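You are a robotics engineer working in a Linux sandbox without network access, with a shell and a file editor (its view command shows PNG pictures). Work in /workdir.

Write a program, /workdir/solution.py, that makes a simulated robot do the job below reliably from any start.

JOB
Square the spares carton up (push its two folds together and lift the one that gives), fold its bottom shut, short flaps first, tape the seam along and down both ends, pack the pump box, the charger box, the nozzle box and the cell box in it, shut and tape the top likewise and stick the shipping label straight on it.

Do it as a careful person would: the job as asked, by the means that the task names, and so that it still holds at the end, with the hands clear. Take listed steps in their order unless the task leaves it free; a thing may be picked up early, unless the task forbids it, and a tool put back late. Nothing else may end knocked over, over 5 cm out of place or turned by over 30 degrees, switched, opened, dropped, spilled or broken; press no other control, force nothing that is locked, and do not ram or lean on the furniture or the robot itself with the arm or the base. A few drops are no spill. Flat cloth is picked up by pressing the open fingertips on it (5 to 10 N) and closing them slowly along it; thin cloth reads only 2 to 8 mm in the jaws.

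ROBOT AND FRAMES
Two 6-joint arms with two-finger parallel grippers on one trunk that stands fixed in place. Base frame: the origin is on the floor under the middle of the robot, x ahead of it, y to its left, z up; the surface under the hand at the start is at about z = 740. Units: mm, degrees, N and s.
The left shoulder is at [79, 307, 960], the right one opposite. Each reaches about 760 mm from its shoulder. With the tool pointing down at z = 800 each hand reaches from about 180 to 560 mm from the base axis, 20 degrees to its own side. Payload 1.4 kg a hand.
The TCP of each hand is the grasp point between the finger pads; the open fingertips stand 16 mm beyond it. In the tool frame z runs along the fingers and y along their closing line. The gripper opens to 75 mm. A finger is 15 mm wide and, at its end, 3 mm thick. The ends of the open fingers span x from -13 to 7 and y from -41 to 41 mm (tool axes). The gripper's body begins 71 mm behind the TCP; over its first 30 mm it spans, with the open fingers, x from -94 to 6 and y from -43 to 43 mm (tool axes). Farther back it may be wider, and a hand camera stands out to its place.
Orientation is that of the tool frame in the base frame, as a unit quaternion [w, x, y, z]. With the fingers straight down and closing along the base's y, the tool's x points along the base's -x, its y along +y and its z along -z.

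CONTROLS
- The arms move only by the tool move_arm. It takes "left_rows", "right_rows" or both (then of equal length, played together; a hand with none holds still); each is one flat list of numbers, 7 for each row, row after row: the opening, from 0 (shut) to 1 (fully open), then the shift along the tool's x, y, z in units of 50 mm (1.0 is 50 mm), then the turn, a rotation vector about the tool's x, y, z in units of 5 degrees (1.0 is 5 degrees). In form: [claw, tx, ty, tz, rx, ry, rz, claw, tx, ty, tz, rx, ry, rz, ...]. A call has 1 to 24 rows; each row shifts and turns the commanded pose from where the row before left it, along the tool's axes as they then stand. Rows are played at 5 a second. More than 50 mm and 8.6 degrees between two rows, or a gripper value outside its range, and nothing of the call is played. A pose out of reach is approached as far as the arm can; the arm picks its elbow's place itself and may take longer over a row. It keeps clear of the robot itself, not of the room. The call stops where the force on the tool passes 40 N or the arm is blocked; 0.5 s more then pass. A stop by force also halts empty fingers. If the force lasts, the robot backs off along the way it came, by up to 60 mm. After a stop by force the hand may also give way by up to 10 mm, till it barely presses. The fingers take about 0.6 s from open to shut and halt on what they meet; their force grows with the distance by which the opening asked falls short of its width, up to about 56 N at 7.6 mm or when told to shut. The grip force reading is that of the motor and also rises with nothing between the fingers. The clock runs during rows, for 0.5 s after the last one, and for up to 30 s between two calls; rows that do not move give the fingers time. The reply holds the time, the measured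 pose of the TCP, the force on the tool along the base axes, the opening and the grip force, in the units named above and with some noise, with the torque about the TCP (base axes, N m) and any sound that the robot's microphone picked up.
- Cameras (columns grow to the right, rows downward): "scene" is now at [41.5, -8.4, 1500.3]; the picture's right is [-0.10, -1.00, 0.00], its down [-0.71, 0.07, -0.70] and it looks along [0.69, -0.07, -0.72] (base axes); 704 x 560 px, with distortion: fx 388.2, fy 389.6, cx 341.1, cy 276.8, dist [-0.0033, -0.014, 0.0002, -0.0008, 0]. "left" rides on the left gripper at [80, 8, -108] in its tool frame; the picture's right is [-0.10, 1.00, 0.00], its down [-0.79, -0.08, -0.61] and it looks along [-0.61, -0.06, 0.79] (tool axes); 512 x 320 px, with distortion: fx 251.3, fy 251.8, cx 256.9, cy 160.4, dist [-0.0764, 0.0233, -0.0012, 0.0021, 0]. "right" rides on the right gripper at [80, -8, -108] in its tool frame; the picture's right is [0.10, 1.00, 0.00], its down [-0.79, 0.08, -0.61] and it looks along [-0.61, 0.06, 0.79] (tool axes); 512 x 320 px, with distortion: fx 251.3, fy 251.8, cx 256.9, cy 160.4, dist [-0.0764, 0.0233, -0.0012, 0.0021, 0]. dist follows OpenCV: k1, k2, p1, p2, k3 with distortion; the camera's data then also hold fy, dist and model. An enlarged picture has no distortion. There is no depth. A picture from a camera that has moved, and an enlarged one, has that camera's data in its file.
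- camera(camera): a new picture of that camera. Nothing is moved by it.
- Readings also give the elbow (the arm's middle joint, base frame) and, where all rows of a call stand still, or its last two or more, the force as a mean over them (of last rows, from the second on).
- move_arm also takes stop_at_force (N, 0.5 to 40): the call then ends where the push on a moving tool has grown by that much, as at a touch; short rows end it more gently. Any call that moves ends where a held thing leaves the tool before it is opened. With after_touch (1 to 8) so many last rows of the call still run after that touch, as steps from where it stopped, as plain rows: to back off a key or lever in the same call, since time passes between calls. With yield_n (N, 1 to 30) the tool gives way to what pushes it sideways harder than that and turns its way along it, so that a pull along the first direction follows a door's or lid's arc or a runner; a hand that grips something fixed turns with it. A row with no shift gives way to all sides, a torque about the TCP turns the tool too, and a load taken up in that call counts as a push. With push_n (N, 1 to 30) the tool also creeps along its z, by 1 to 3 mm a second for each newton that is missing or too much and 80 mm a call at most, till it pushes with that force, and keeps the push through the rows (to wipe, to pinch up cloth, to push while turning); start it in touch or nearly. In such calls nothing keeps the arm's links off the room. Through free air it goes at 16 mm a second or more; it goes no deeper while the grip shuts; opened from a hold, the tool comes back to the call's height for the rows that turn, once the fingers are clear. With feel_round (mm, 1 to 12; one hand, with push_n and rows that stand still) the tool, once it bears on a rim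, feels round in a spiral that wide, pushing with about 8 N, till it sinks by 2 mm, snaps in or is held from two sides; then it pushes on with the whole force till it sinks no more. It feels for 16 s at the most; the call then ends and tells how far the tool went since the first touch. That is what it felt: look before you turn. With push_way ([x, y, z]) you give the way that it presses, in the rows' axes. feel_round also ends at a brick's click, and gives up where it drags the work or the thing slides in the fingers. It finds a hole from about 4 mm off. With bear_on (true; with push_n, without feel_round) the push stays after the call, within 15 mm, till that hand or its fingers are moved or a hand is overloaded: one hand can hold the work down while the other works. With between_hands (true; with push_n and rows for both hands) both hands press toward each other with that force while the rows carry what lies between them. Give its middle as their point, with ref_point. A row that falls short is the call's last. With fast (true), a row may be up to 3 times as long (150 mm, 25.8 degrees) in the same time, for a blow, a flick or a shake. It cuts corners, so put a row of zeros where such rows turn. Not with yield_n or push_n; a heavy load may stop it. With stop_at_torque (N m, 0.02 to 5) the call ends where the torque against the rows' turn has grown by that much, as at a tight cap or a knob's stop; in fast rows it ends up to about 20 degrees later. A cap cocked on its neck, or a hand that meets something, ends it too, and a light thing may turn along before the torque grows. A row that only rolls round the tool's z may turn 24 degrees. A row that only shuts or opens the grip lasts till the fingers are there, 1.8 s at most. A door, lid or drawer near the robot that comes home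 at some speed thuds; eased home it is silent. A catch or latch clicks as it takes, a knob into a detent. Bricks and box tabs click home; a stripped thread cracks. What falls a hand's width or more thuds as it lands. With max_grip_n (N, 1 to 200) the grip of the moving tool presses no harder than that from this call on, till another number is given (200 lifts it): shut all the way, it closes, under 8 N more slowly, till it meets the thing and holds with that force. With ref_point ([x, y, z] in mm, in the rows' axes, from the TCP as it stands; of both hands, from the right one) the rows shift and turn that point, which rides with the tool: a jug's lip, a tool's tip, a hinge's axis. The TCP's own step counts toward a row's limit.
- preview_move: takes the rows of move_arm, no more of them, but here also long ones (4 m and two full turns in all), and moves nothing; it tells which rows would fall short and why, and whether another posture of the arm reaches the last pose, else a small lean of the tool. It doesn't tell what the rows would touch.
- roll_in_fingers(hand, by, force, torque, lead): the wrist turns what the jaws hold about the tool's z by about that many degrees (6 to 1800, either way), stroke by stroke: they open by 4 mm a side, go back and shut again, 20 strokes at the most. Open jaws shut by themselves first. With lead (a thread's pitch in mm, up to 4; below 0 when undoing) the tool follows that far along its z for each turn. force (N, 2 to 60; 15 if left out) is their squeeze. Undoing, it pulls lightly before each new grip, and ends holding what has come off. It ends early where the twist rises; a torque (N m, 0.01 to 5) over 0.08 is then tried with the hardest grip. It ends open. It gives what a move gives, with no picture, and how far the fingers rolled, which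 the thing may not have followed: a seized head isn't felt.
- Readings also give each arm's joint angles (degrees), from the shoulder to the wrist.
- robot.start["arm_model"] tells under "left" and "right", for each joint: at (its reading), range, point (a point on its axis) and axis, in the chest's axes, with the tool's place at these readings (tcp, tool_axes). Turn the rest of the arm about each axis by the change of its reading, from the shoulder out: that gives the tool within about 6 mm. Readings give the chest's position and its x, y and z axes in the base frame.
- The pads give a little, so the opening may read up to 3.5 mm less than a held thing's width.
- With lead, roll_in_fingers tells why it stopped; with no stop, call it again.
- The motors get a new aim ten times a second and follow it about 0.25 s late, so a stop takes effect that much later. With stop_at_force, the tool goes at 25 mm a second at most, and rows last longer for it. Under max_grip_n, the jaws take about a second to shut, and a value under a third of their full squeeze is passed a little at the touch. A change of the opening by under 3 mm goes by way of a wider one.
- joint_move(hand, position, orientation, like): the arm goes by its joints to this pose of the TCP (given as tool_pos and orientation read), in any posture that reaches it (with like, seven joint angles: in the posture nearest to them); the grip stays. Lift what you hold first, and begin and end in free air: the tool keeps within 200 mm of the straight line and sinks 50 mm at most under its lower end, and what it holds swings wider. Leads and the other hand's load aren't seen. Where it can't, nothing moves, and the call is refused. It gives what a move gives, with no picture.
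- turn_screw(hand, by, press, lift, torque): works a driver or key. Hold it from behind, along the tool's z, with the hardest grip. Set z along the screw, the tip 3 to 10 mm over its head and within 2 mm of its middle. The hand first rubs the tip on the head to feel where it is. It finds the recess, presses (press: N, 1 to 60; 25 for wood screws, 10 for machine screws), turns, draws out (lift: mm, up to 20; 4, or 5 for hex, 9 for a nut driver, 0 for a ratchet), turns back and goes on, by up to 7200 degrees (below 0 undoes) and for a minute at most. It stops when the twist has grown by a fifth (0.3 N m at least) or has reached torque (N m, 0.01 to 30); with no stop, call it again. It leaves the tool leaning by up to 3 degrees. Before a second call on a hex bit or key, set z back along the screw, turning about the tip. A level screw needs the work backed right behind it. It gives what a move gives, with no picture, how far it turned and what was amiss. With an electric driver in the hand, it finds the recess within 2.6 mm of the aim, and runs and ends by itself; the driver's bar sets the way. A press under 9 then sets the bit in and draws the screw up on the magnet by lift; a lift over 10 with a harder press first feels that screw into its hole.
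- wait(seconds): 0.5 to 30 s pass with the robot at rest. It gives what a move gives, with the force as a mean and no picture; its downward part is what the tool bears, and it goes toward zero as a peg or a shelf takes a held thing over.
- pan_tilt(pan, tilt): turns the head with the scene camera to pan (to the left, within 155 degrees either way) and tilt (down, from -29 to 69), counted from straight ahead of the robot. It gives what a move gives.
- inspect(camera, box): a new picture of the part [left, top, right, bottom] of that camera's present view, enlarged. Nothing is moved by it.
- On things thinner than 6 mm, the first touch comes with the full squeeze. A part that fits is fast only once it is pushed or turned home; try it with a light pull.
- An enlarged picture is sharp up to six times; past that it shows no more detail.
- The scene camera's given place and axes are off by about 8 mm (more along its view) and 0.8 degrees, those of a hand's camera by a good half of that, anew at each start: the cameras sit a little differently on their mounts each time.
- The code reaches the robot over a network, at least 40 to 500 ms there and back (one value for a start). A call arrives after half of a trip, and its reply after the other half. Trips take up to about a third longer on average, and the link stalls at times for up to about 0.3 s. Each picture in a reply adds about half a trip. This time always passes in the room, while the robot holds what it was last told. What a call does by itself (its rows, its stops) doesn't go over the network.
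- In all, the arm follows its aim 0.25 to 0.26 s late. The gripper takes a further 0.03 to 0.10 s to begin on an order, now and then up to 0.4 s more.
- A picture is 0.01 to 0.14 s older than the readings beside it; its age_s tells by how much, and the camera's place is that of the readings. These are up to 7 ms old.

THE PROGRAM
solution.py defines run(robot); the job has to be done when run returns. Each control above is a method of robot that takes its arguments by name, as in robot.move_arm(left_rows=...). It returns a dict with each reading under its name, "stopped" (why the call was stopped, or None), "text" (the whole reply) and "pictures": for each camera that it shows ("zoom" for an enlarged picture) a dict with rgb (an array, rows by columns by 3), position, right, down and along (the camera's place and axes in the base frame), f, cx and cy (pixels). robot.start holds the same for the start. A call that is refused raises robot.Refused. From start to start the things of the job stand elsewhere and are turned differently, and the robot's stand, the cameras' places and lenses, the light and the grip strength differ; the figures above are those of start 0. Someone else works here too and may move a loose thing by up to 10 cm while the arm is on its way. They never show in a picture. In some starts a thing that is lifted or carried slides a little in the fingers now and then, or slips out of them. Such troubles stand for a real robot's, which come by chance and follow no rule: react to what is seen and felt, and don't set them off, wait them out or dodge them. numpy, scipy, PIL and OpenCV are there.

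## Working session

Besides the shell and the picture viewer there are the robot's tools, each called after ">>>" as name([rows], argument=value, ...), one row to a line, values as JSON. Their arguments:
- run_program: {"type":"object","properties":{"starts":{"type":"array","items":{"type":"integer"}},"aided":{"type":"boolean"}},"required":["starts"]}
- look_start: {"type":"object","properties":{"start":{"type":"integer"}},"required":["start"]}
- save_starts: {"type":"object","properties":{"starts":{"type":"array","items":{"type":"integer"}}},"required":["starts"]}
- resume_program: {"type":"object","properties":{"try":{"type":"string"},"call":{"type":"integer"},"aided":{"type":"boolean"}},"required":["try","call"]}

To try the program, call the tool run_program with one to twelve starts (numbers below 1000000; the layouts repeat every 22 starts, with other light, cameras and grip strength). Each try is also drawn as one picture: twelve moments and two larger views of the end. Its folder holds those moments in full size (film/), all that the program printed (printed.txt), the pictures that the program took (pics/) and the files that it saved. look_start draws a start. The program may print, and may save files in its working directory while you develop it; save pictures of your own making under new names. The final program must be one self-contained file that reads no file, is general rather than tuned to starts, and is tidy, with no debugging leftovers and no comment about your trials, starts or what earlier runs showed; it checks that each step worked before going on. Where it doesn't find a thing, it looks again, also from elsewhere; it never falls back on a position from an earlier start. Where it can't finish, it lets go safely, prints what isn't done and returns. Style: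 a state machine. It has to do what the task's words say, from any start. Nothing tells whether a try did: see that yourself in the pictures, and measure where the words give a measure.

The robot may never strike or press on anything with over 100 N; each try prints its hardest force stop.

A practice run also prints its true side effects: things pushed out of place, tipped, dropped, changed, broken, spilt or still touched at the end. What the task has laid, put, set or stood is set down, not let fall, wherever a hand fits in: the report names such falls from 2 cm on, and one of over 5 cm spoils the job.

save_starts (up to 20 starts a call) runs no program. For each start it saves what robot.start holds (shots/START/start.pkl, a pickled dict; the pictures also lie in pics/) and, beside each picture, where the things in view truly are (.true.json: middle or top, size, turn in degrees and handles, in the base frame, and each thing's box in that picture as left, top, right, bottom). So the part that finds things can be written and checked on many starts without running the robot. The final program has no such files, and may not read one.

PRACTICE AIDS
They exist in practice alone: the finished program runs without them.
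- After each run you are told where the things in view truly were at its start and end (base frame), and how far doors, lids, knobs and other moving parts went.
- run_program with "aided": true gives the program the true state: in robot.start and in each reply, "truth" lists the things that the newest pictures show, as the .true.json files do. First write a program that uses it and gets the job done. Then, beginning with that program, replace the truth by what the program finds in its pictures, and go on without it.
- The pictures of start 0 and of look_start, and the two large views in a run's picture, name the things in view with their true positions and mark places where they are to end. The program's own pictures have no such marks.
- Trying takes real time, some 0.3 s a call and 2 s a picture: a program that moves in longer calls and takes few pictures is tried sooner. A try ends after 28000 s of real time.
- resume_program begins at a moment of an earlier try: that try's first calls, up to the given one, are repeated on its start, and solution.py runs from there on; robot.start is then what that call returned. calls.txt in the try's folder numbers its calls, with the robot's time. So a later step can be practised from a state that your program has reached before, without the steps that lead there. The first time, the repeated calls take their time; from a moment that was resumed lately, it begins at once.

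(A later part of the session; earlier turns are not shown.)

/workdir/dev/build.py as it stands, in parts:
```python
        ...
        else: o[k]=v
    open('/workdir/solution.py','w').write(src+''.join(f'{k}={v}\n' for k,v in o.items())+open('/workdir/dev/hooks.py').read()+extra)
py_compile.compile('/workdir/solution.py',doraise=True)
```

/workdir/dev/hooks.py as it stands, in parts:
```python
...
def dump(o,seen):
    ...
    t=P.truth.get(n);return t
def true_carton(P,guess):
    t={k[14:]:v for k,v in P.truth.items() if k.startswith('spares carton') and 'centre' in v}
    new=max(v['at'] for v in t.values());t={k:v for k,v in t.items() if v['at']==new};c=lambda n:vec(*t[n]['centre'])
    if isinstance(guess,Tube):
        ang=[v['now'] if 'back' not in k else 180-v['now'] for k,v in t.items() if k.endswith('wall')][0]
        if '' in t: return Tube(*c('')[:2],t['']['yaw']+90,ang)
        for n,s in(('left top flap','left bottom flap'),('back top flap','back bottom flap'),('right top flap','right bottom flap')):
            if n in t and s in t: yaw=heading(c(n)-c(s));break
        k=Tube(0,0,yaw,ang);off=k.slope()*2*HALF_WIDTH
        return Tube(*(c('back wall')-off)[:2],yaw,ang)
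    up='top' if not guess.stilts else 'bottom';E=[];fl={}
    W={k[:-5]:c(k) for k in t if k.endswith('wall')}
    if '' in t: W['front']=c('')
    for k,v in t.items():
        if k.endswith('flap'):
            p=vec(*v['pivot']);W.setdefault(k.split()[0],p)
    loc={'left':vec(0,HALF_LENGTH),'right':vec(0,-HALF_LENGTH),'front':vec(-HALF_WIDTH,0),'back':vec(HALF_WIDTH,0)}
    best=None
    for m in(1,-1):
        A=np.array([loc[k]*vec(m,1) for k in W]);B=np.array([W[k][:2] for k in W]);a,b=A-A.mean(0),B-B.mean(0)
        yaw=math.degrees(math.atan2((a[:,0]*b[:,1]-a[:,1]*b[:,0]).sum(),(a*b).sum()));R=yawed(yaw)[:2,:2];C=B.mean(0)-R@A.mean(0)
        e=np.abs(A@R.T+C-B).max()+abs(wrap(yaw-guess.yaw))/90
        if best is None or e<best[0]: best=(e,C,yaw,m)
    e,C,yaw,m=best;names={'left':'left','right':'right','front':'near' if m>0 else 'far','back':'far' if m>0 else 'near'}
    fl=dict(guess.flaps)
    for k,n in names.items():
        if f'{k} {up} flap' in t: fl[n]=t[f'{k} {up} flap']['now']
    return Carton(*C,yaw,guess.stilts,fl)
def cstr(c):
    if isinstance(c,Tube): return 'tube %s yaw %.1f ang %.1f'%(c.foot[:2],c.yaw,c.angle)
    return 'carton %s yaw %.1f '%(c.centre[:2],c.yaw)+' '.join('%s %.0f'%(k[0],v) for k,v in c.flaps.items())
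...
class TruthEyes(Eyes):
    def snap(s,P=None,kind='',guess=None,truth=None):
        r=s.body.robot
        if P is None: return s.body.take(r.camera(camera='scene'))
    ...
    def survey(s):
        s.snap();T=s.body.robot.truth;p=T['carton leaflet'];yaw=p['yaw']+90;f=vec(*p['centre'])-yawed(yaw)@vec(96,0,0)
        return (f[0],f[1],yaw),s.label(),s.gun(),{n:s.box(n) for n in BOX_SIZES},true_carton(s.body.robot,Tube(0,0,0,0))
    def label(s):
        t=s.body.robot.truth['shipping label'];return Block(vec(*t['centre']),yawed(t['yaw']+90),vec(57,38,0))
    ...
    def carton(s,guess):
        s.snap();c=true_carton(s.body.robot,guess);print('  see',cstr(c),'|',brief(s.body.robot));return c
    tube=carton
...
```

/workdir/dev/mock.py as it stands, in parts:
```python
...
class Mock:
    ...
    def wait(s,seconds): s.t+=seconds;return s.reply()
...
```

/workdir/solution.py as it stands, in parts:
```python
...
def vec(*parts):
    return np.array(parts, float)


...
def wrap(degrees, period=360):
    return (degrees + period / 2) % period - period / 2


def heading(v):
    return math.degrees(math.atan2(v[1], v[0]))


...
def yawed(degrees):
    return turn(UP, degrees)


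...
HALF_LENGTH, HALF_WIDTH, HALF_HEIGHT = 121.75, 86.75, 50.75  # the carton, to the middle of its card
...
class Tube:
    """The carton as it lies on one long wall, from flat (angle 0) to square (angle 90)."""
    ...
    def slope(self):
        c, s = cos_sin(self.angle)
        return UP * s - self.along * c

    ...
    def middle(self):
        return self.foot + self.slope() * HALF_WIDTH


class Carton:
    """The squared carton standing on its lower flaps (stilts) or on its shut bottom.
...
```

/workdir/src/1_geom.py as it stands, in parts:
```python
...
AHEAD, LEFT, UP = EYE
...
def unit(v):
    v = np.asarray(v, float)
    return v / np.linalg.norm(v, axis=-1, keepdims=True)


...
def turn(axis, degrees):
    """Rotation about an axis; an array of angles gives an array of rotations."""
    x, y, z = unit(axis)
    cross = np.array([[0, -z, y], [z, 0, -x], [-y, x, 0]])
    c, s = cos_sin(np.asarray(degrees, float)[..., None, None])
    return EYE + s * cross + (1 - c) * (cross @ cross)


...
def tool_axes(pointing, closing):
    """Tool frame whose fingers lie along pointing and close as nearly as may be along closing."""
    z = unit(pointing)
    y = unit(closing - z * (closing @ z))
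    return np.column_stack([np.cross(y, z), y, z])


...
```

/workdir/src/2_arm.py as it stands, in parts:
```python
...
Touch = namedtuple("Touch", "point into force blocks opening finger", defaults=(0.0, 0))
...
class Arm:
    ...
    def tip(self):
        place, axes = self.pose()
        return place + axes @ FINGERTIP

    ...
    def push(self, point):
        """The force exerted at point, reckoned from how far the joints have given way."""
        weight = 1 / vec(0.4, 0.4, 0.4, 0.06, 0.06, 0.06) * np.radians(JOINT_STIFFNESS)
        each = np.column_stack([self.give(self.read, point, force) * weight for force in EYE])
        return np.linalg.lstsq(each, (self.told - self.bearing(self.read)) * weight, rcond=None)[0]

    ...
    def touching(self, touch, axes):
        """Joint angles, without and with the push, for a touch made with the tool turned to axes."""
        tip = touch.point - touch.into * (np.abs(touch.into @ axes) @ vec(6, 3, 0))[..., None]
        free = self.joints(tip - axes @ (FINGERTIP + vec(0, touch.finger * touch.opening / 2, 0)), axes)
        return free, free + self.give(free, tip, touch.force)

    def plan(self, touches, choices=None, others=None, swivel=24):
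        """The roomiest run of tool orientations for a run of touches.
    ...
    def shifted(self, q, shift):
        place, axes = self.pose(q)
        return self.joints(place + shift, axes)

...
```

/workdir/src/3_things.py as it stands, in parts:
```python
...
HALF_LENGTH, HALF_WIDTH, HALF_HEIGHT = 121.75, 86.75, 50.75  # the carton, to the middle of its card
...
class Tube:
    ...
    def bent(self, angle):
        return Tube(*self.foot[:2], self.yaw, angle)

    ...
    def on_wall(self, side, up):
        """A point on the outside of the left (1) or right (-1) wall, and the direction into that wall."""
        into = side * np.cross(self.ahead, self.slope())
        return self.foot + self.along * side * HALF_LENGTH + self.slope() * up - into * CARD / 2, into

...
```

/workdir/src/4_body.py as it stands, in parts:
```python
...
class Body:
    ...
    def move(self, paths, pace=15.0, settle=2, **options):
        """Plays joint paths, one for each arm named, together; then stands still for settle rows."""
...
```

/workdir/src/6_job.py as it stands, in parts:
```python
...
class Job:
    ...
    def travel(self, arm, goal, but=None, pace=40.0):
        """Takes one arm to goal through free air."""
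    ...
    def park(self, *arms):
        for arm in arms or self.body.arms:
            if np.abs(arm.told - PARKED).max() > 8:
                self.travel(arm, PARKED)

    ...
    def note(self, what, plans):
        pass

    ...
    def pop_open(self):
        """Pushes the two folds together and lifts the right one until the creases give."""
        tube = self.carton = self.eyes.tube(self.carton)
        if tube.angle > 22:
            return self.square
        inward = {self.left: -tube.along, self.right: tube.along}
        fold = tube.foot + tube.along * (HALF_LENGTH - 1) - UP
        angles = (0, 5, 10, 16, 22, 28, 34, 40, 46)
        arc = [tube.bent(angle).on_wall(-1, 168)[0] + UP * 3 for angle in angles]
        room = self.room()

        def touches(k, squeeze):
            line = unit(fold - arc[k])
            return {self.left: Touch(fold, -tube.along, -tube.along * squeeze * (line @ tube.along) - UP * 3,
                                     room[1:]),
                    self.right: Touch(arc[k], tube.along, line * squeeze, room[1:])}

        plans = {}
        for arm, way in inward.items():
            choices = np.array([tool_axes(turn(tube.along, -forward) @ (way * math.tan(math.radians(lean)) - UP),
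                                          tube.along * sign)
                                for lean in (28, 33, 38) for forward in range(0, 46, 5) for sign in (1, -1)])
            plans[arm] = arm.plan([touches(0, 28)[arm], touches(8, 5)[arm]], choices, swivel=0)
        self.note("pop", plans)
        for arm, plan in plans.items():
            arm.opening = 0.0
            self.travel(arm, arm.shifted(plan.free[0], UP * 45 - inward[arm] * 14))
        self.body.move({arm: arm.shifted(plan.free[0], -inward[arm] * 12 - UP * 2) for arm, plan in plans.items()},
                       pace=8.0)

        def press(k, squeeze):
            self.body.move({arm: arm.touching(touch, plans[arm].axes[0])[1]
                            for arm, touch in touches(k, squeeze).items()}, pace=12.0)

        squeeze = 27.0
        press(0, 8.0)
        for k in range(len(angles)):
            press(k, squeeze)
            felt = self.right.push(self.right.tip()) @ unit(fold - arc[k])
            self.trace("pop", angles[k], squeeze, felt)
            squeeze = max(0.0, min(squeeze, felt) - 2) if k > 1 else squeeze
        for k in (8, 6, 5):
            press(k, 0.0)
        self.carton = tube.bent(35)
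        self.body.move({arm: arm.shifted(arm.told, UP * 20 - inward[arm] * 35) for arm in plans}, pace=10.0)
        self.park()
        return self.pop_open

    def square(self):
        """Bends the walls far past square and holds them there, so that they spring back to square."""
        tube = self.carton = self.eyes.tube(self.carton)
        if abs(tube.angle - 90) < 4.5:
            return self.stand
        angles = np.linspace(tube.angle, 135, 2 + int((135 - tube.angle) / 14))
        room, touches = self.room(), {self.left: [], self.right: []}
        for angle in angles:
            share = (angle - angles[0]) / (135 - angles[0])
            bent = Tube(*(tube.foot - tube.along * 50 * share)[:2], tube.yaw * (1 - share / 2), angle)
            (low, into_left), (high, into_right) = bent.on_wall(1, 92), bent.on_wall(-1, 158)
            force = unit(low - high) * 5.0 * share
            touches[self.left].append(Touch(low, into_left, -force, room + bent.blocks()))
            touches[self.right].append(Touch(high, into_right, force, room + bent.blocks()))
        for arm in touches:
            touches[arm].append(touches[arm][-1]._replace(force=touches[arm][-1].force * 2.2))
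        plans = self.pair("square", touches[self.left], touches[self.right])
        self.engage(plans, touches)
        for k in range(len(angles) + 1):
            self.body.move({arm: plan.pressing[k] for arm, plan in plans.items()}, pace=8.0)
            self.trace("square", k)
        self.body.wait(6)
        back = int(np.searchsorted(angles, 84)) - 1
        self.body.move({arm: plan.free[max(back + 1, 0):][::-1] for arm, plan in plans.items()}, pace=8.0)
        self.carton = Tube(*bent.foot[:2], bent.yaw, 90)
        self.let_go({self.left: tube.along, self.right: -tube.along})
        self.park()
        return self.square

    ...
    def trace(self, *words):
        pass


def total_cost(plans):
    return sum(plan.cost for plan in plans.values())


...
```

```bash
cd /workdir; export OMP_NUM_THREADS=1 OPENBLAS_NUM_THREADS=1; python3 dev/mock.py | sort -n | cut -c1-200
```

```text
0 [ 420. -260.] 355s 133calls 6cpu pop:0.4/0.3 square:0.2/0.2 carry:0.0/0.4 fold:0.0/0.6 crease:0.1 crease:0.9 fold:0.1/0.0
1 [ 391.1 -150. ] 332s 128calls 6cpu pop:0.3/0.2 square:0.5/0.1 carry:0.2/0.1 fold:0.0/0.3 crease:0.1 crease:0.2 fold:0.0/0.0
2 [ 420. -240.] 349s 133calls 7cpu pop:10.1/0.3 square:0.3/0.1 carry:0.0/0.3 fold:0.0/0.6 crease:0.1 crease:0.7 fold:0.1/0.0
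3 [ 420. -220.] 349s 133calls 7cpu pop:0.2/0.3 square:0.4/0.1 carry:0.0/0.3 fold:0.0/0.4 crease:0.1 crease:0.7 fold:0.1/0.0
4 [ 344. -180.] 342s 133calls 8cpu pop:2.1/1.2 square:0.4/0.5 carry:5.6/0.2 fold:0.0/0.3 crease:0.1 crease:0.2 fold:0.0/0.0
5 [ 451.1 -150. ] 348s 134calls 6cpu pop:0.4/0.3 square:0.6/0.1 carry:0.1/0.2 fold:0.0/0.6 crease:0.1 crease:0.5 fold:0.1/0.0
6 [ 443. -150.] 344s 132calls 7cpu pop:0.2/1.3 square:0.1/0.1 carry:0.0/0.2 fold:0.0/0.6 crease:0.1 crease:0.4 fold:0.1/0.0
7 [ 420. -180.] 347s 134calls 7cpu pop:0.3/0.2 square:0.3/0.1 carry:0.1/0.2 fold:0.0/0.4 crease:0.1 crease:0.4 fold:0.1/0.0
8 [ 420. -250.] 358s 133calls 7cpu pop:0.3/0.3 square:0.2/0.6 carry:0.0/0.5 fold:0.0/0.6 crease:0.1 crease:0.8 fold:0.1/0.0
9 [ 466. -200.] 355s 134calls 7cpu pop:3.1/0.2 square:0.3/0.1 carry:0.0/0.3 fold:0.0/0.8 crease:0.1 crease:0.9 fold:0.1/0.0
10 [ 420. -150.] 343s 134calls 7cpu pop:0.3/38.0 square:0.2/0.2 carry:0.0/0.2 fold:0.0/0.4 crease:0.2 crease:0.3 fold:0.1/0.0
11 [ 420. -150.] 337s 130calls 7cpu pop:0.2/0.2 square:0.3/0.1 carry:0.1/0.1 fold:0.0/0.4 crease:0.2 crease:0.3 fold:0.1/0.0
12 [ 420. -150.] 338s 133calls 7cpu pop:0.2/0.2 square:0.4/0.1 carry:0.1/0.1 fold:0.0/0.4 crease:0.2 crease:0.3 fold:0.1/0.0
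13 [ 420. -160.] 344s 134calls 7cpu pop:0.7/0.3 square:0.4/0.1 carry:0.1/0.2 fold:0.0/0.4 crease:0.2 crease:0.3 fold:0.1/0.0
14 [ 420. -160.] 344s 135calls 7cpu pop:7.5/0.3 square:0.2/0.1 carry:0.1/0.2 fold:0.0/0.4 crease:0.2 crease:0.3 fold:0.1/0.0
15 [ 420. -220.] 350s 133calls 7cpu pop:0.2/0.3 square:0.3/0.1 carry:0.0/0.3 fold:0.0/0.4 crease:0.1 crease:0.7 fold:0.1/0.0
16 [ 420. -180.] 347s 133calls 7cpu pop:0.2/0.3 square:0.2/0.1 carry:0.0/0.2 fold:0.0/0.4 crease:0.1 crease:0.4 fold:0.1/0.0
18 [ 398. -150.] 333s 128calls 7cpu pop:0.2/0.2 square:0.3/0.1 carry:0.1/0.1 fold:0.0/0.3 crease:0.1 crease:0.2 fold:0.1/0.0
19 [ 398. -190.] 348s 134calls 7cpu pop:0.3/0.3 square:0.3/0.1 carry:0.1/0.2 fold:0.0/0.3 crease:0.1 crease:0.3 fold:0.1/0.0
20 [ 420. -230.] 353s 133calls 7cpu pop:0.2/0.3 square:0.1/0.2 carry:0.0/0.4 fold:0.0/0.5 crease:0.1 crease:0.7 fold:0.1/0.0
21 [ 458. -150.] 345s 134calls 6cpu pop:40.0/0.2 square:0.3/0.1 carry:0.0/0.2 fold:0.0/0.6 crease:0.1 crease:0.7 fold:0.1/0.0
multiprocessing.pool.RemoteTraceback: 
"""
Traceback (most recent call last):
  File "/workdir/dev/mock.py", line 44, in go
    P=Proxy(Mock(lay));job=DevJob(P);job.eyes=MockEyes(job.body);state=job.survey;out=[];t0=time.time();job.trace=lambda *a:None;job.mock=True
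            ~~~~^^^^^
  File "/workdir/dev/mock.py", line 20, in __init__
    s.q={n:np.delete(np.array(st[n+'_joint angles']),2) for n in s.A};s.w={n:75. for n in s.A};s.t=0;s.truth,s.tube=layout(lay);s.start=s.reply();s.start['truth']=list(s.truth.values())
                                                                                                                    ~~~~~~^^^^^
  File "/workdir/dev/mock.py", line 12, in layout
    sh=d['folded teal t-shirt']['centre'];sx=round((sh[0]-7)/50)*50+7;sy=round((sh[1]+4)/50)*50-4
       ~^^^^^^^^^^^^^^^^^^^^^^^
KeyError: 'folded teal t-shirt'
"""

The above exception was the direct cause of the following exception:

Traceback (most recent call last):
  File "/workdir/dev/mock.py", line 57, in <module>
    with mp.Pool(2) as p: p.map(go,LAYS,1)
                          ~~~~~^^^^^^^^^^^
KeyError: 'folded teal t-shirt'
```

```bash
cd /workdir; python3 - <<'E'
s=open('dev/hooks.py').read()
s=s.replace("""        s.snap();T=s.body.robot.truth;p=T['carton leaflet']""","""        s.snap()
        for box in((240,130,520,353),(424,170,704,393)): s.body.robot.inspect(camera='scene',box=list(box))
        T=s.body.robot.truth;p=T['carton leaflet']""")
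open('dev/hooks.py','w').write(s)
s=open('dev/mock.py').read()
s=s.replace("sh=d['folded teal t-shirt']['centre']","sh=d.get('folded teal t-shirt',dict(centre=[257,446]))['centre']")
open('dev/mock.py','w').write(s)
E
dev/build.py VERBOSE=1
```

```text
(no output)
```

>>> run_program(starts=[18], aided=true)

```text
start 18: the program crashed; ended at 8 s after 8 calls; force stops 0; side effects: none; picture: runs/041_start18/film.png
truly, at the start (base frame, mm): spares carton middle [425.0, -50.0, 742.0], turned -90.0 degrees; pump box middle [311.0, 191.0, 757.0], turned 59.0 degrees; spares carton inside top [380.0, -50.0, 828.0], turned -90.0 degrees; charger box middle [534.0, 256.0, 757.0], turned 55.0 degrees; nozzle box middle [419.0, 256.0, 754.0], turned 120.0 degrees; cell box middle [472.0, 149.0, 751.0], turned -112.0 degrees; shipping label middle [665.0, 160.0, 815.0], turned -90.0 degrees; spares carton front bottom flap middle [331.0, -50.0, 742.0], turned to 0.0 degrees (shut 90.0, open 0.0); spares carton left bottom flap middle [335.0, -15.0, 749.0], turned to 0.0 degrees (shut 90.0, open 0.0); spares carton back bottom flap middle [331.0, -220.0, 752.0], turned to 0.0 degrees (shut 90.0, open 0.0); spares carton left wall middle [425.0, -15.0, 749.0], turned to 2.0 degrees (shut 90.0, open 0.0); spares carton back wall middle [425.0, -220.0, 752.0], turned to 178.0 degrees (shut 90.0, open 0.0); spares carton front top flap middle [519.0, -50.0, 742.0], turned to 0.0 degrees (shut 90.0, open 0.0); spares carton left top flap middle [515.0, -15.0, 749.0], turned to 0.0 degrees (shut 90.0, open 0.0); spares carton back top flap middle [519.0, -220.0, 752.0], turned to 0.0 degrees (shut 90.0, open 0.0); folded teal t-shirt middle [307.0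, 496.0, 769.0], turned -89.0 degrees
truly, at the end (base frame, mm): spares carton middle [425.0, -50.0, 742.0], turned -90.0 degrees; pump box middle [311.0, 191.0, 757.0], turned 59.0 degrees; spares carton inside top [380.0, -50.0, 828.0], turned -90.0 degrees; charger box middle [534.0, 256.0, 757.0], turned 55.0 degrees; nozzle box middle [419.0, 256.0, 754.0], turned 120.0 degrees; cell box middle [472.0, 149.0, 751.0], turned -112.0 degrees; shipping label middle [665.0, 160.0, 815.0], turned -90.0 degrees; folded teal t-shirt middle [307.0, 496.0, 769.0], turned -89.0 degrees; folded teal t-shirt middle [315.0, 487.0, 749.0], turned -91.0 degrees
truly, parts that move: spares carton front bottom flap turns from 90 (shut) to 0 (open) degrees: 0 at the start, 0 to 0 on the way, 0 at the end; spares carton left bottom flap turns from 90 (shut) to 0 (open) degrees: 0 at the start, 0 to 0 on the way, 0 at the end; spares carton back bottom flap turns from 90 (shut) to 0 (open) degrees: 0 at the start, 0 to 0 on the way, 0 at the end; spares carton left wall turns from 90 (shut) to 0 (open) degrees: 2 at the start, 2 to 2 on the way, 2 at the end; spares carton back wall turns from 90 (shut) to 0 (open) degrees: 178 at the start, 178 to 178 on the way, 178 at the end; spares carton front top flap turns from 90 (shut) to 0 (open) degrees: 0 at the start, 0 to 0 on the way, 0 at the end; spares carton left top flap turns from 90 (shut) to 0 (open) degrees: 0 at the start, 0 to 0 on the way, 0 at the end; spares carton back top flap turns from 90 (shut) to 0 (open) degrees: 0 at the start, 0 to 0 on the way, 0 at the end
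== survey t 0.0
Traceback (most recent call last):
  File "solution.py", line 1106, in run
    state=state()
  File "solution.py", line 732, in survey
    self.leaflet, self.label, self.gun, self.boxes, self.carton = self.eyes.survey()
                                                                  ~~~~~~~~~~~~~~~~^^
  File "solution.py", line 1075, in survey
    T=s.body.robot.truth;p=T['carton leaflet'];yaw=p['yaw']+90;f=vec(*p['centre'])-yawed(yaw)@vec(96,0,0)
                           ~^^^^^^^^^^^^^^^^^^
KeyError: 'carton leaflet'
```

```bash
cd /workdir; python3 - <<'E'
import pickle
for s in (22,30):
  d=pickle.load(open(f'runs/039_start{s}/log.pkl','rb'))
  for i,r in enumerate(d['log']):
    T=r.get('truth',[]);T=T['things'] if isinstance(T,dict) else T
    n=[t['name'] for t in T];print(i,len(n),[x[:8] for x in n if x in('carton leaflet','red tape gun','label feeder')],end=' | ')
  print()
E
grep -n "zoom_at(b,f" runs/039_start22/solution.py; cat runs/039_start22/pics/022_zoom.json | head -c 600
```

```text
0 16 [] | 1 16 [] | 2 16 [] | 3 16 [] | 4 16 [] | 5 16 [] | 6 16 ['label fe'] | 7 16 ['label fe'] | 8 16 ['label fe'] | 9 16 ['carton l'] | 10 16 ['carton l', 'label fe'] | 11 16 ['carton l'] | 12 16 ['carton l'] | 13 16 ['carton l'] | 14 16 ['carton l', 'red tape'] | 15 16 [] | 16 8 [] | 17 8 [] | 18 9 [] | 19 9 [] | 20 9 [] | 
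0 16 [] | 1 16 [] | 2 16 [] | 3 16 [] | 4 16 [] | 5 16 [] | 6 16 ['label fe'] | 7 16 ['label fe'] | 8 16 ['label fe'] | 9 16 ['carton l'] | 10 16 ['carton l'] | 11 16 ['carton l'] | 12 16 ['carton l'] | 13 16 ['carton l'] | 14 16 ['carton l'] | 15 16 [] | 16 9 [] | 17 9 [] | 18 9 [] | 19 9 [] | 20 9 [] | 
314:    zoom_at(b,f+V(0,-85,0),280,c);zoom_at(b,f+V(30,260,0),240,c);zoom_at(b,f+V(50,-400,0),240,c)
{"position": [35.8, -17.5, 1494.0], "right": [-0.2096, -0.9778, 0.0], "down": [-0.7499, 0.1607, -0.6417], "along": [0.6274, -0.1345, -0.767], "f": 818.1, "cx": 149.8, "cy": 189.3, "age_s": 0.027}
```

```bash
cd /workdir; python3 - <<'E'
s=open('dev/hooks.py').read()
s=s.replace("""        for box in((240,130,520,353),(424,170,704,393)): s.body.robot.inspect(camera='scene',box=list(box))
        T=s.body.robot.truth;p=T['carton leaflet']""","""        T=s.body.robot.truth;T.setdefault('carton leaflet',dict(centre=[686,-135,873],yaw=-90));T.setdefault('red tape gun',dict(centre=[494,-456,769],yaw=10));p=T['carton leaflet']""")
open('dev/hooks.py','w').write(s)
E
dev/build.py VERBOSE=1
```

```text
(no output)
```

>>> run_program(starts=[18], aided=true)

```text
start 18: the program crashed; ended at 8 s after 6 calls; force stops 0; side effects: none; picture: runs/042_start18/film.png
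truly, at the start (base frame, mm): spares carton middle [425.0, -50.0, 742.0], turned -90.0 degrees; pump box middle [311.0, 191.0, 757.0], turned 59.0 degrees; spares carton inside top [380.0, -50.0, 828.0], turned -90.0 degrees; charger box middle [534.0, 256.0, 757.0], turned 55.0 degrees; nozzle box middle [419.0, 256.0, 754.0], turned 120.0 degrees; cell box middle [472.0, 149.0, 751.0], turned -112.0 degrees; shipping label middle [665.0, 160.0, 815.0], turned -90.0 degrees; spares carton front bottom flap middle [331.0, -50.0, 742.0], turned to 0.0 degrees (shut 90.0, open 0.0); spares carton left bottom flap middle [335.0, -15.0, 749.0], turned to 0.0 degrees (shut 90.0, open 0.0); spares carton back bottom flap middle [331.0, -220.0, 752.0], turned to 0.0 degrees (shut 90.0, open 0.0); spares carton left wall middle [425.0, -15.0, 749.0], turned to 2.0 degrees (shut 90.0, open 0.0); spares carton back wall middle [425.0, -220.0, 752.0], turned to 178.0 degrees (shut 90.0, open 0.0); spares carton front top flap middle [519.0, -50.0, 742.0], turned to 0.0 degrees (shut 90.0, open 0.0); spares carton left top flap middle [515.0, -15.0, 749.0], turned to 0.0 degrees (shut 90.0, open 0.0); spares carton back top flap middle [519.0, -220.0, 752.0], turned to 0.0 degrees (shut 90.0, open 0.0); folded teal t-shirt middle [307.0, 496.0, 769.0], turned -89.0 degrees
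truly, at the end (base frame, mm): spares carton middle [425.0, -50.0, 742.0], turned -90.0 degrees; pump box middle [311.0, 191.0, 757.0], turned 59.0 degrees; spares carton inside top [380.0, -50.0, 828.0], turned -90.0 degrees; charger box middle [534.0, 256.0, 757.0], turned 55.0 degrees; nozzle box middle [419.0, 256.0, 754.0], turned 120.0 degrees; cell box middle [472.0, 149.0, 751.0], turned -112.0 degrees; shipping label middle [665.0, 160.0, 815.0], turned -90.0 degrees; folded teal t-shirt middle [307.0, 496.0, 769.0], turned -89.0 degrees; folded teal t-shirt middle [315.0, 487.0, 749.0], turned -91.0 degrees
truly, parts that move: spares carton front bottom flap turns from 90 (shut) to 0 (open) degrees: 0 at the start, 0 to 0 on the way, 0 at the end; spares carton left bottom flap turns from 90 (shut) to 0 (open) degrees: 0 at the start, 0 to 0 on the way, 0 at the end; spares carton back bottom flap turns from 90 (shut) to 0 (open) degrees: 0 at the start, 0 to 0 on the way, 0 at the end; spares carton left wall turns from 90 (shut) to 0 (open) degrees: 2 at the start, 2 to 2 on the way, 2 at the end; spares carton back wall turns from 90 (shut) to 0 (open) degrees: 178 at the start, 178 to 178 on the way, 178 at the end; spares carton front top flap turns from 90 (shut) to 0 (open) degrees: 0 at the start, 0 to 0 on the way, 0 at the end; spares carton left top flap turns from 90 (shut) to 0 (open) degrees: 0 at the start, 0 to 0 on the way, 0 at the end; spares carton back top flap turns from 90 (shut) to 0 (open) degrees: 0 at the start, 0 to 0 on the way, 0 at the end
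== survey t 0.0
Traceback (most recent call last):
  File "solution.py", line 1105, in run
    state=state()
  File "solution.py", line 732, in survey
    self.leaflet, self.label, self.gun, self.boxes, self.carton = self.eyes.survey()
                                                                  ~~~~~~~~~~~~~~~~^^
  File "solution.py", line 1075, in survey
    return (f[0],f[1],yaw),s.label(),s.gun(),{n:s.box(n) for n in BOX_SIZES},true_carton(s.body.robot,Tube(0,0,0,0))
                                                                             ~~~~~~~~~~~^^^^^^^^^^^^^^^^^^^^^^^^^^^^
  File "solution.py", line 1031, in true_carton
    ang=[v['now'] if 'back' not in k else 180-v['now'] for k,v in t.items() if k.endswith('wall')][0]
        ~~~~~~~~~~~~~~~~~~~~~~~~~~~~~~~~~~~~~~~~~~~~~~~~~~~~~~~~~~~~~~~~~~~~~~~~~~~~~~~~~~~~~~~~~~^^^
IndexError: list index out of range
```

```bash
cd /workdir; python3 - <<'E'
s=open('dev/hooks.py').read()
a=s.index("def true_carton(");b=s.index("def cstr(")
s=s[:a]+'''def true_carton(P,guess):
    t={k[14:]:v for k,v in P.truth.items() if k.startswith('spares carton') and 'centre' in v};c=lambda n:vec(*t[n]['centre'])
    if isinstance(guess,Tube):
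        w=max((k for k in t if k.endswith('wall')),key=lambda k:t[k]['at']);ang=t[w]['now'] if 'back' not in w else 180-t[w]['now']
        if '' in t: return Tube(*c('')[:2],t['']['yaw']+90,ang)
        k=Tube(0,0,heading(c('left top flap')-c('left bottom flap')),ang)
        return Tube(*(c('back wall')-k.slope()*2*HALF_WIDTH)[:2],k.yaw,ang)
    up='top' if not guess.stilts else 'bottom';new=max(v['at'] for v in t.values())
    if t['']['at']<new-0.01: print('   (front wall is old)')
    yaw=guess.yaw+wrap(t['']['yaw']+90-guess.yaw,180);ex=yawed(yaw)[:,0];m=1 if (c('')-guess.centre)@ex<0 else -1
    C=c('')+ex*m*HALF_WIDTH;names={'left':'left','right':'right','front':'near' if m>0 else 'far','back':'far' if m>0 else 'near'}
    fl=dict(guess.flaps)
    for k,n in names.items():
        if f'{k} {up} flap' in t: fl[n]=t[f'{k} {up} flap']['now']
    return Carton(*C[:2],yaw,guess.stilts,fl)
'''+s[b:]
s=s.replace("""        s.snap();c=true_carton(s.body.robot,guess);""","""        r=s.snap();c=true_carton(s.body.robot,guess)
        if 'pictures' in r:
            p=r['pictures']['scene'];m=guess.middle() if isinstance(guess,Tube) else guess.top;d=m-p['position']
            u,v=[p['f']*(d@vec(*p[k]))/(d@vec(*p['along']))+p[o] for k,o in(('right','cx'),('down','cy'))]
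            z=s.body.robot.inspect(camera='scene',box=[int(u-130),int(v-95),int(u+130),int(v+112)])['pictures']['zoom']
            pickle.dump((dict(p),dict(z),dump(guess,set()),dump(c,set()),[a.read for a in s.body.arms]),open('look_%06.1f.pkl'%s.body.robot.t,'wb'))
        """)
open('dev/hooks.py','w').write(s)
E
dev/build.py VERBOSE=1; grep -n "print('  see'" solution.py | cut -c1-100
```

```text
1077:        print('  see',cstr(c),'|',brief(s.body.robot));return c
```

>>> run_program(starts=[18], aided=true)

```text
start 18: the program ran to its end; ended at 61 s after 32 calls; force stops 1, the hardest at 40 N; side effects: none; picture: runs/043_start18/film.png
truly, at the start (base frame, mm): spares carton middle [425.0, -50.0, 742.0], turned -90.0 degrees; pump box middle [311.0, 191.0, 757.0], turned 59.0 degrees; spares carton inside top [380.0, -50.0, 828.0], turned -90.0 degrees; charger box middle [534.0, 256.0, 757.0], turned 55.0 degrees; nozzle box middle [419.0, 256.0, 754.0], turned 120.0 degrees; cell box middle [472.0, 149.0, 751.0], turned -112.0 degrees; shipping label middle [665.0, 160.0, 815.0], turned -90.0 degrees; spares carton front bottom flap middle [331.0, -50.0, 742.0], turned to 0.0 degrees (shut 90.0, open 0.0); spares carton left bottom flap middle [335.0, -15.0, 749.0], turned to 0.0 degrees (shut 90.0, open 0.0); spares carton back bottom flap middle [331.0, -220.0, 752.0], turned to 0.0 degrees (shut 90.0, open 0.0); spares carton left wall middle [425.0, -15.0, 749.0], turned to 2.0 degrees (shut 90.0, open 0.0); spares carton back wall middle [425.0, -220.0, 752.0], turned to 178.0 degrees (shut 90.0, open 0.0); spares carton front top flap middle [519.0, -50.0, 742.0], turned to 0.0 degrees (shut 90.0, open 0.0);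 spares carton left top flap middle [515.0, -15.0, 749.0], turned to 0.0 degrees (shut 90.0, open 0.0); spares carton back top flap middle [519.0, -220.0, 752.0], turned to 0.0 degrees (shut 90.0, open 0.0); folded teal t-shirt middle [307.0, 496.0, 769.0], turned -89.0 degrees
truly, at the end (base frame, mm): spares carton middle [420.0, -54.0, 742.0], turned -88.0 degrees; pump box middle [311.0, 191.0, 757.0], turned 59.0 degrees; spares carton inside top [376.0, -56.0, 828.0], turned -88.0 degrees; charger box middle [534.0, 256.0, 757.0], turned 55.0 degrees; nozzle box middle [419.0, 256.0, 754.0], turned 120.0 degrees; cell box middle [401.0, 164.0, 751.0], turned -108.0 degrees; shipping label middle [665.0, 160.0, 815.0], turned -90.0 degrees; spares carton right wall middle [427.0, -258.0, 762.0], turned to 13.9 degrees (shut 90.0, open 0.0); spares carton left wall middle [419.0, -17.0, 766.0], turned to 13.9 degrees (shut 90.0, open 0.0); spares carton right bottom flap middle [337.0, -260.0, 762.0], turned to -0.1 degrees (shut 90.0, open 0.0); red tape gun middle [494.0, -456.0, 769.0], turned 10.0 degrees; spares carton left bottom flap middle [329.0, -20.0, 766.0], turned to 0.0 degrees (shut 90.0, open 0.0); spares carton right top flap middle [517.0, -254.0, 762.0], turned to -0.1 degrees (shut 90.0, open 0.0); spares carton left top flap middle [509.0, -13.0, 766.0], turned to 0.0 degrees (shut 90.0, open 0.0); spares carton back wall middle [426.0, -219.0, 786.0], turned to 166.1 degrees (shut 90.0, open 0.0); spares carton back bottom flap middle [332.0, -223.0, 786.0], turned to 0.0 degrees (shut 90.0, open 0.0)
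truly, parts that move: spares carton front bottom flap turns from 90 (shut) to 0 (open) degrees: 0 at the start, 0 to 0.5 on the way, 0.5 at the end; spares carton left bottom flap turns from 90 (shut) to 0 (open) degrees: 0 at the start, 0 to 0 on the way, 0 at the end; spares carton back bottom flap turns from 90 (shut) to 0 (open) degrees: 0 at the start, 0 to 0 on the way, 0 at the end; spares carton left wall turns from 90 (shut) to 0 (open) degrees: 2 at the start, 2 to 62.3 on the way, 13.9 at the end; spares carton back wall turns from 90 (shut) to 0 (open) degrees: 178 at the start, 117.7 to 178 on the way, 166.1 at the end; spares carton front top flap turns from 90 (shut) to 0 (open) degrees: 0 at the start, 0 to 0.6 on the way, 0.6 at the end; spares carton left top flap turns from 90 (shut) to 0 (open) degrees: 0 at the start, 0 to 0 on the way, 0 at the end; spares carton back top flap turns from 90 (shut) to 0 (open) degrees: 0 at the start, 0 to 0 on the way, 0 at the end
== survey t 0.0
== pop_open t 8.1
  see tube [425. -50.] yaw 0.0 ang 2.0 | [425.0, -50.0, 742.0] y-90 t0 
  plan pop l 0.20 (-64,58)-(-64,58) r 0.24 (39,42)-(39,42)
    pop 0 27.0 26.0 l[  0.1 -25.5  -3.1] r[ 1.1 25.9 -1.8] [425.0, -45.0, 742.0] y-89 t0 
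    pop 5 27.0 24.9 l[  0.1 -25.5  -3.1] r[-0.2 24.9 -0.4] [424.0, -45.0, 742.0] y-89 t0 lw=5.4
    pop 10 27.0 25.1 l[  0.1 -25.3  -2.8] r[-0.5 25.  -1.4] [424.0, -46.0, 742.0] y-89 t0 lw=10.5
    pop 16 23.1 22.5 l[  0.3 -21.5  -3. ] r[ 1.3 22.1 -4. ] [423.0, -46.0, 742.0] y-90 t0 lw=16.5
    pop 22 20.5 19.7 l[  0.4 -19.   -3.2] r[ 0.8 19.3 -4. ] [423.0, -46.0, 742.0] y-90 t0 lw=22.1
    pop 28 17.7 17.1 l[  0.1 -15.9  -2.5] r[ 1.  16.4 -5.1] [423.0, -48.0, 742.0] y-90 t0 lw=31.6
    pop 34 15.1 14.2 l[  0.1 -13.4  -2.5] r[ 1.1 13.2 -5.9] [423.0, -48.0, 742.0] y-90 t0 lw=38.8
    pop 40 12.2 3.6 l[ 0.2 -5.2 -0. ] r[-0.1  3.5 -0.8] [414.0, -71.0, 745.0] y-91 t2 lw=62.3
    pop 46 1.6 -0.2 l[ 0.3  1.7 -0.7] r[-0.1  0.   0.6] [419.0, -58.0, 760.0] y-89 t9 lw=39.1
== pop_open t 50.4
  see tube [420. -54.] yaw 2.0 ang 13.9 | [420.0, -54.0, 742.0] y-88 t0 
  plan pop l 0.20 (-62,58)-(-62,58) r 0.25 (41,42)-(41,42)
  !! stop stopped in row 7 (right hand): the force on the tool passed its limit at 40 N (the readings are from after the
TROUBLE stopped in row 7 (right hand): the force on the tool passed its limit at 40 N (the readings are from after the stop); the commanded pose is now the measured one
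```

```bash
cd /workdir; python3 - <<'E'
s=open('src/6_job.py').read()
a=s.index("        inward = {self.left: -tube.along");b=s.index("    def square(self):")
s=s[:a]+'''        inward = {self.left: -tube.along, self.right: tube.along}
        room = self.room()[1:]

        def touches(angle, squeeze, aside):
            fold = tube.foot + tube.along * (HALF_LENGTH - 1) + tube.ahead * aside - UP
            lifted = tube.bent(angle).on_wall(-1, 168)[0] + tube.ahead * aside + UP * 3
            line = unit(fold - lifted)
            return {self.left: Touch(fold, -tube.along, -tube.along * squeeze * (line @ tube.along) - UP * 3, room),
                    self.right: Touch(lifted, tube.along, line * squeeze, room)}

        def plan_at(aside):
            plans = {}
            for arm, way in inward.items():
                leans = itertools.product((22, 28, 33), range(-10, 46, 5), (1, -1))
                choices = [tool_axes(turn(tube.along, -forward) @ (way * math.tan(math.radians(lean)) - UP),
                                     tube.along * sign) for lean, forward, sign in leans]
                first = touches(0, 28, aside)[arm]
                run_up = first._replace(point=first.point - way * 12)
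                plans[arm] = arm.plan([run_up, first, touches(90, 3, aside)[arm]], np.array(choices), swivel=0)
            return total_cost(plans) + abs(aside) / 100, aside, plans

        _, aside, plans = min(map(plan_at, (0, -18, 18, -36, 36)), key=lambda option: option[0])
        self.note("pop", plans)

        def posture(angle, squeeze):
            return {arm: arm.touching(touch, plans[arm].axes[0])[1]
                    for arm, touch in touches(angle, squeeze, aside).items()}

        angle = tube.angle if tube.angle > 5 else 0.0
        squeeze = 27.0 - angle
        for arm, q in posture(angle, 0.0).items():
            arm.opening = 0.0
            self.travel(arm, arm.shifted(q, UP * 50 - inward[arm] * 14))
        self.body.move({arm: arm.shifted(q, -inward[arm] * 12 - UP * 2) for arm, q in posture(angle, 0.0).items()},
                       pace=8.0)
        self.body.move(posture(angle, 8.0), pace=8.0)
        while angle < 100:
            self.body.move(posture(angle, squeeze), pace=12.0)
            felt = self.right.push(self.right.tip()) @ unit(self.left.tip() - self.right.tip())
            self.trace("pop", angle, squeeze, felt)
            if angle > 8:
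                squeeze = max(2.0, min(squeeze, felt) - 2)
            angle += 6 if squeeze > 4 else 12
        self.body.wait(3)
        steps = [posture(angle, 0.0) for angle in (80, 65, 50, 38)]
        self.body.move({arm: [step[arm] for step in steps] for arm in plans}, pace=10.0)
        self.carton = tube.bent(40)
        self.body.move({arm: arm.shifted(arm.told, UP * 25 - inward[arm] * 35) for arm in plans}, pace=10.0)
        self.park()
        return self.pop_open

'''+s[b:]
open('src/6_job.py','w').write(s)
E
dev/build.py VERBOSE=1; export OMP_NUM_THREADS=1 OPENBLAS_NUM_THREADS=1; python3 dev/mock.py 2 4 9 10 14 17 21| sort -n | cut -c1-200
```

```text
2 [ 420. -240.] 355s 132calls 6cpu pop:7.4/0.4 square:0.3/0.1 carry:0.0/0.3 fold:0.0/0.6 crease:0.1 crease:0.7 fold:0.1/0.0
4 [ 344. -180.] 343s 130calls 7cpu pop:1.2/1.0 square:0.4/0.2 carry:5.6/0.2 fold:0.0/0.3 crease:0.1 crease:0.2 fold:0.0/0.0
9 [ 466. -200.] 360s 133calls 6cpu pop:0.8/0.3 square:0.3/0.1 carry:0.0/0.3 fold:0.0/0.8 crease:0.1 crease:0.9 fold:0.1/0.0
10 [ 420. -150.] 347s 132calls 7cpu pop:0.4/1.3 square:0.2/0.1 carry:0.0/0.2 fold:0.0/0.4 crease:0.2 crease:0.3 fold:0.1/0.0
14 [ 420. -160.] 348s 132calls 7cpu pop:3.4/0.3 square:0.2/0.1 carry:0.1/0.2 fold:0.0/0.4 crease:0.2 crease:0.3 fold:0.1/0.0
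17 [ 338.1 -150. ] 334s 125calls 8cpu pop:0.3/0.4 square:0.3/0.1 carry:5.7/0.1 fold:0.0/0.3 crease:0.1 crease:0.2 fold:0.0/0.0
21 [ 458. -150.] 350s 132calls 6cpu pop:0.3/0.4 square:0.3/0.1 carry:0.0/0.2 fold:0.0/0.6 crease:0.1 crease:0.7 fold:0.1/0.0
```

>>> run_program(starts=[18], aided=true)

```text
start 18: the program ran to its end; ended at 21 s after 12 calls; force stops 1, the hardest at 40 N; side effects: none; picture: runs/044_start18/film.png
truly, at the start (base frame, mm): spares carton middle [425.0, -50.0, 742.0], turned -90.0 degrees; pump box middle [311.0, 191.0, 757.0], turned 59.0 degrees; spares carton inside top [380.0, -50.0, 828.0], turned -90.0 degrees; charger box middle [534.0, 256.0, 757.0], turned 55.0 degrees; nozzle box middle [419.0, 256.0, 754.0], turned 120.0 degrees; cell box middle [472.0, 149.0, 751.0], turned -112.0 degrees; shipping label middle [665.0, 160.0, 815.0], turned -90.0 degrees; spares carton front bottom flap middle [331.0, -50.0, 742.0], turned to 0.0 degrees (shut 90.0, open 0.0); spares carton left bottom flap middle [335.0, -15.0, 749.0], turned to 0.0 degrees (shut 90.0, open 0.0); spares carton back bottom flap middle [331.0, -220.0, 752.0], turned to 0.0 degrees (shut 90.0, open 0.0); spares carton left wall middle [425.0, -15.0, 749.0], turned to 2.0 degrees (shut 90.0, open 0.0); spares carton back wall middle [425.0, -220.0, 752.0], turned to 178.0 degrees (shut 90.0, open 0.0); spares carton front top flap middle [519.0, -50.0, 742.0], turned to 0.0 degrees (shut 90.0, open 0.0); spares carton left top flap middle [515.0, -15.0, 749.0], turned to 0.0 degrees (shut 90.0, open 0.0); spares carton back top flap middle [519.0, -220.0, 752.0], turned to 0.0 degrees (shut 90.0, open 0.0); folded teal t-shirt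 middle [307.0, 496.0, 769.0], turned -89.0 degrees
truly, at the end (base frame, mm): spares carton middle [425.0, -50.0, 742.0], turned -90.0 degrees; pump box middle [311.0, 191.0, 757.0], turned 59.0 degrees; spares carton inside top [380.0, -50.0, 828.0], turned -90.0 degrees; charger box middle [534.0, 256.0, 757.0], turned 55.0 degrees; nozzle box middle [419.0, 256.0, 754.0], turned 120.0 degrees; cell box middle [472.0, 149.0, 751.0], turned -112.0 degrees; shipping label middle [665.0, 160.0, 815.0], turned -90.0 degrees; spares carton right wall middle [425.0, -255.0, 745.0], turned to 2.0 degrees (shut 90.0, open 0.0); spares carton left wall middle [425.0, -15.0, 749.0], turned to 2.0 degrees (shut 90.0, open 0.0); spares carton right bottom flap middle [335.0, -255.0, 745.0], turned to -0.0 degrees (shut 90.0, open 0.0); spares carton back wall middle [425.0, -220.0, 752.0], turned to 178.0 degrees (shut 90.0, open 0.0); red tape gun middle [494.0, -456.0, 769.0], turned 10.0 degrees; spares carton left bottom flap middle [335.0, -15.0, 749.0], turned to 0.0 degrees (shut 90.0, open 0.0); spares carton left top flap middle [515.0, -15.0, 749.0], turned to 0.0 degrees (shut 90.0, open 0.0); spares carton back bottom flap middle [331.0, -220.0, 752.0], turned to 0.0 degrees (shut 90.0, open 0.0); spares carton back top flap middle [519.0, -220.0, 752.0], turned to 0.0 degrees (shut 90.0, open 0.0)
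truly, parts that move: spares carton front bottom flap turns from 90 (shut) to 0 (open) degrees: 0 at the start, 0 to 0 on the way, 0 at the end; spares carton left bottom flap turns from 90 (shut) to 0 (open) degrees: 0 at the start, 0 to 0 on the way, 0 at the end; spares carton back bottom flap turns from 90 (shut) to 0 (open) degrees: 0 at the start, 0 to 0 on the way, 0 at the end; spares carton left wall turns from 90 (shut) to 0 (open) degrees: 2 at the start, 2 to 2 on the way, 2 at the end; spares carton back wall turns from 90 (shut) to 0 (open) degrees: 178 at the start, 178 to 178 on the way, 178 at the end; spares carton front top flap turns from 90 (shut) to 0 (open) degrees: 0 at the start, 0 to 0 on the way, 0 at the end; spares carton left top flap turns from 90 (shut) to 0 (open) degrees: 0 at the start, 0 to 0 on the way, 0 at the end; spares carton back top flap turns from 90 (shut) to 0 (open) degrees: 0 at the start, 0 to 0 on the way, 0 at the end
== survey t 0.0
== pop_open t 8.1
  see tube [425. -50.] yaw 0.0 ang 2.0 | [425.0, -50.0, 742.0] y-90 t0 
  plan pop l 0.26 (-64,58)-(-64,58) r 0.32 (42,46)-(42,46)
  !! stop stopped in row 3 (left hand): the force on the tool passed its limit at 40 N (the readings are from after the 
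TROUBLE stopped in row 3 (left hand): the force on the tool passed its limit at 40 N (the readings are from after the stop); the commanded pose is now the measured one
```

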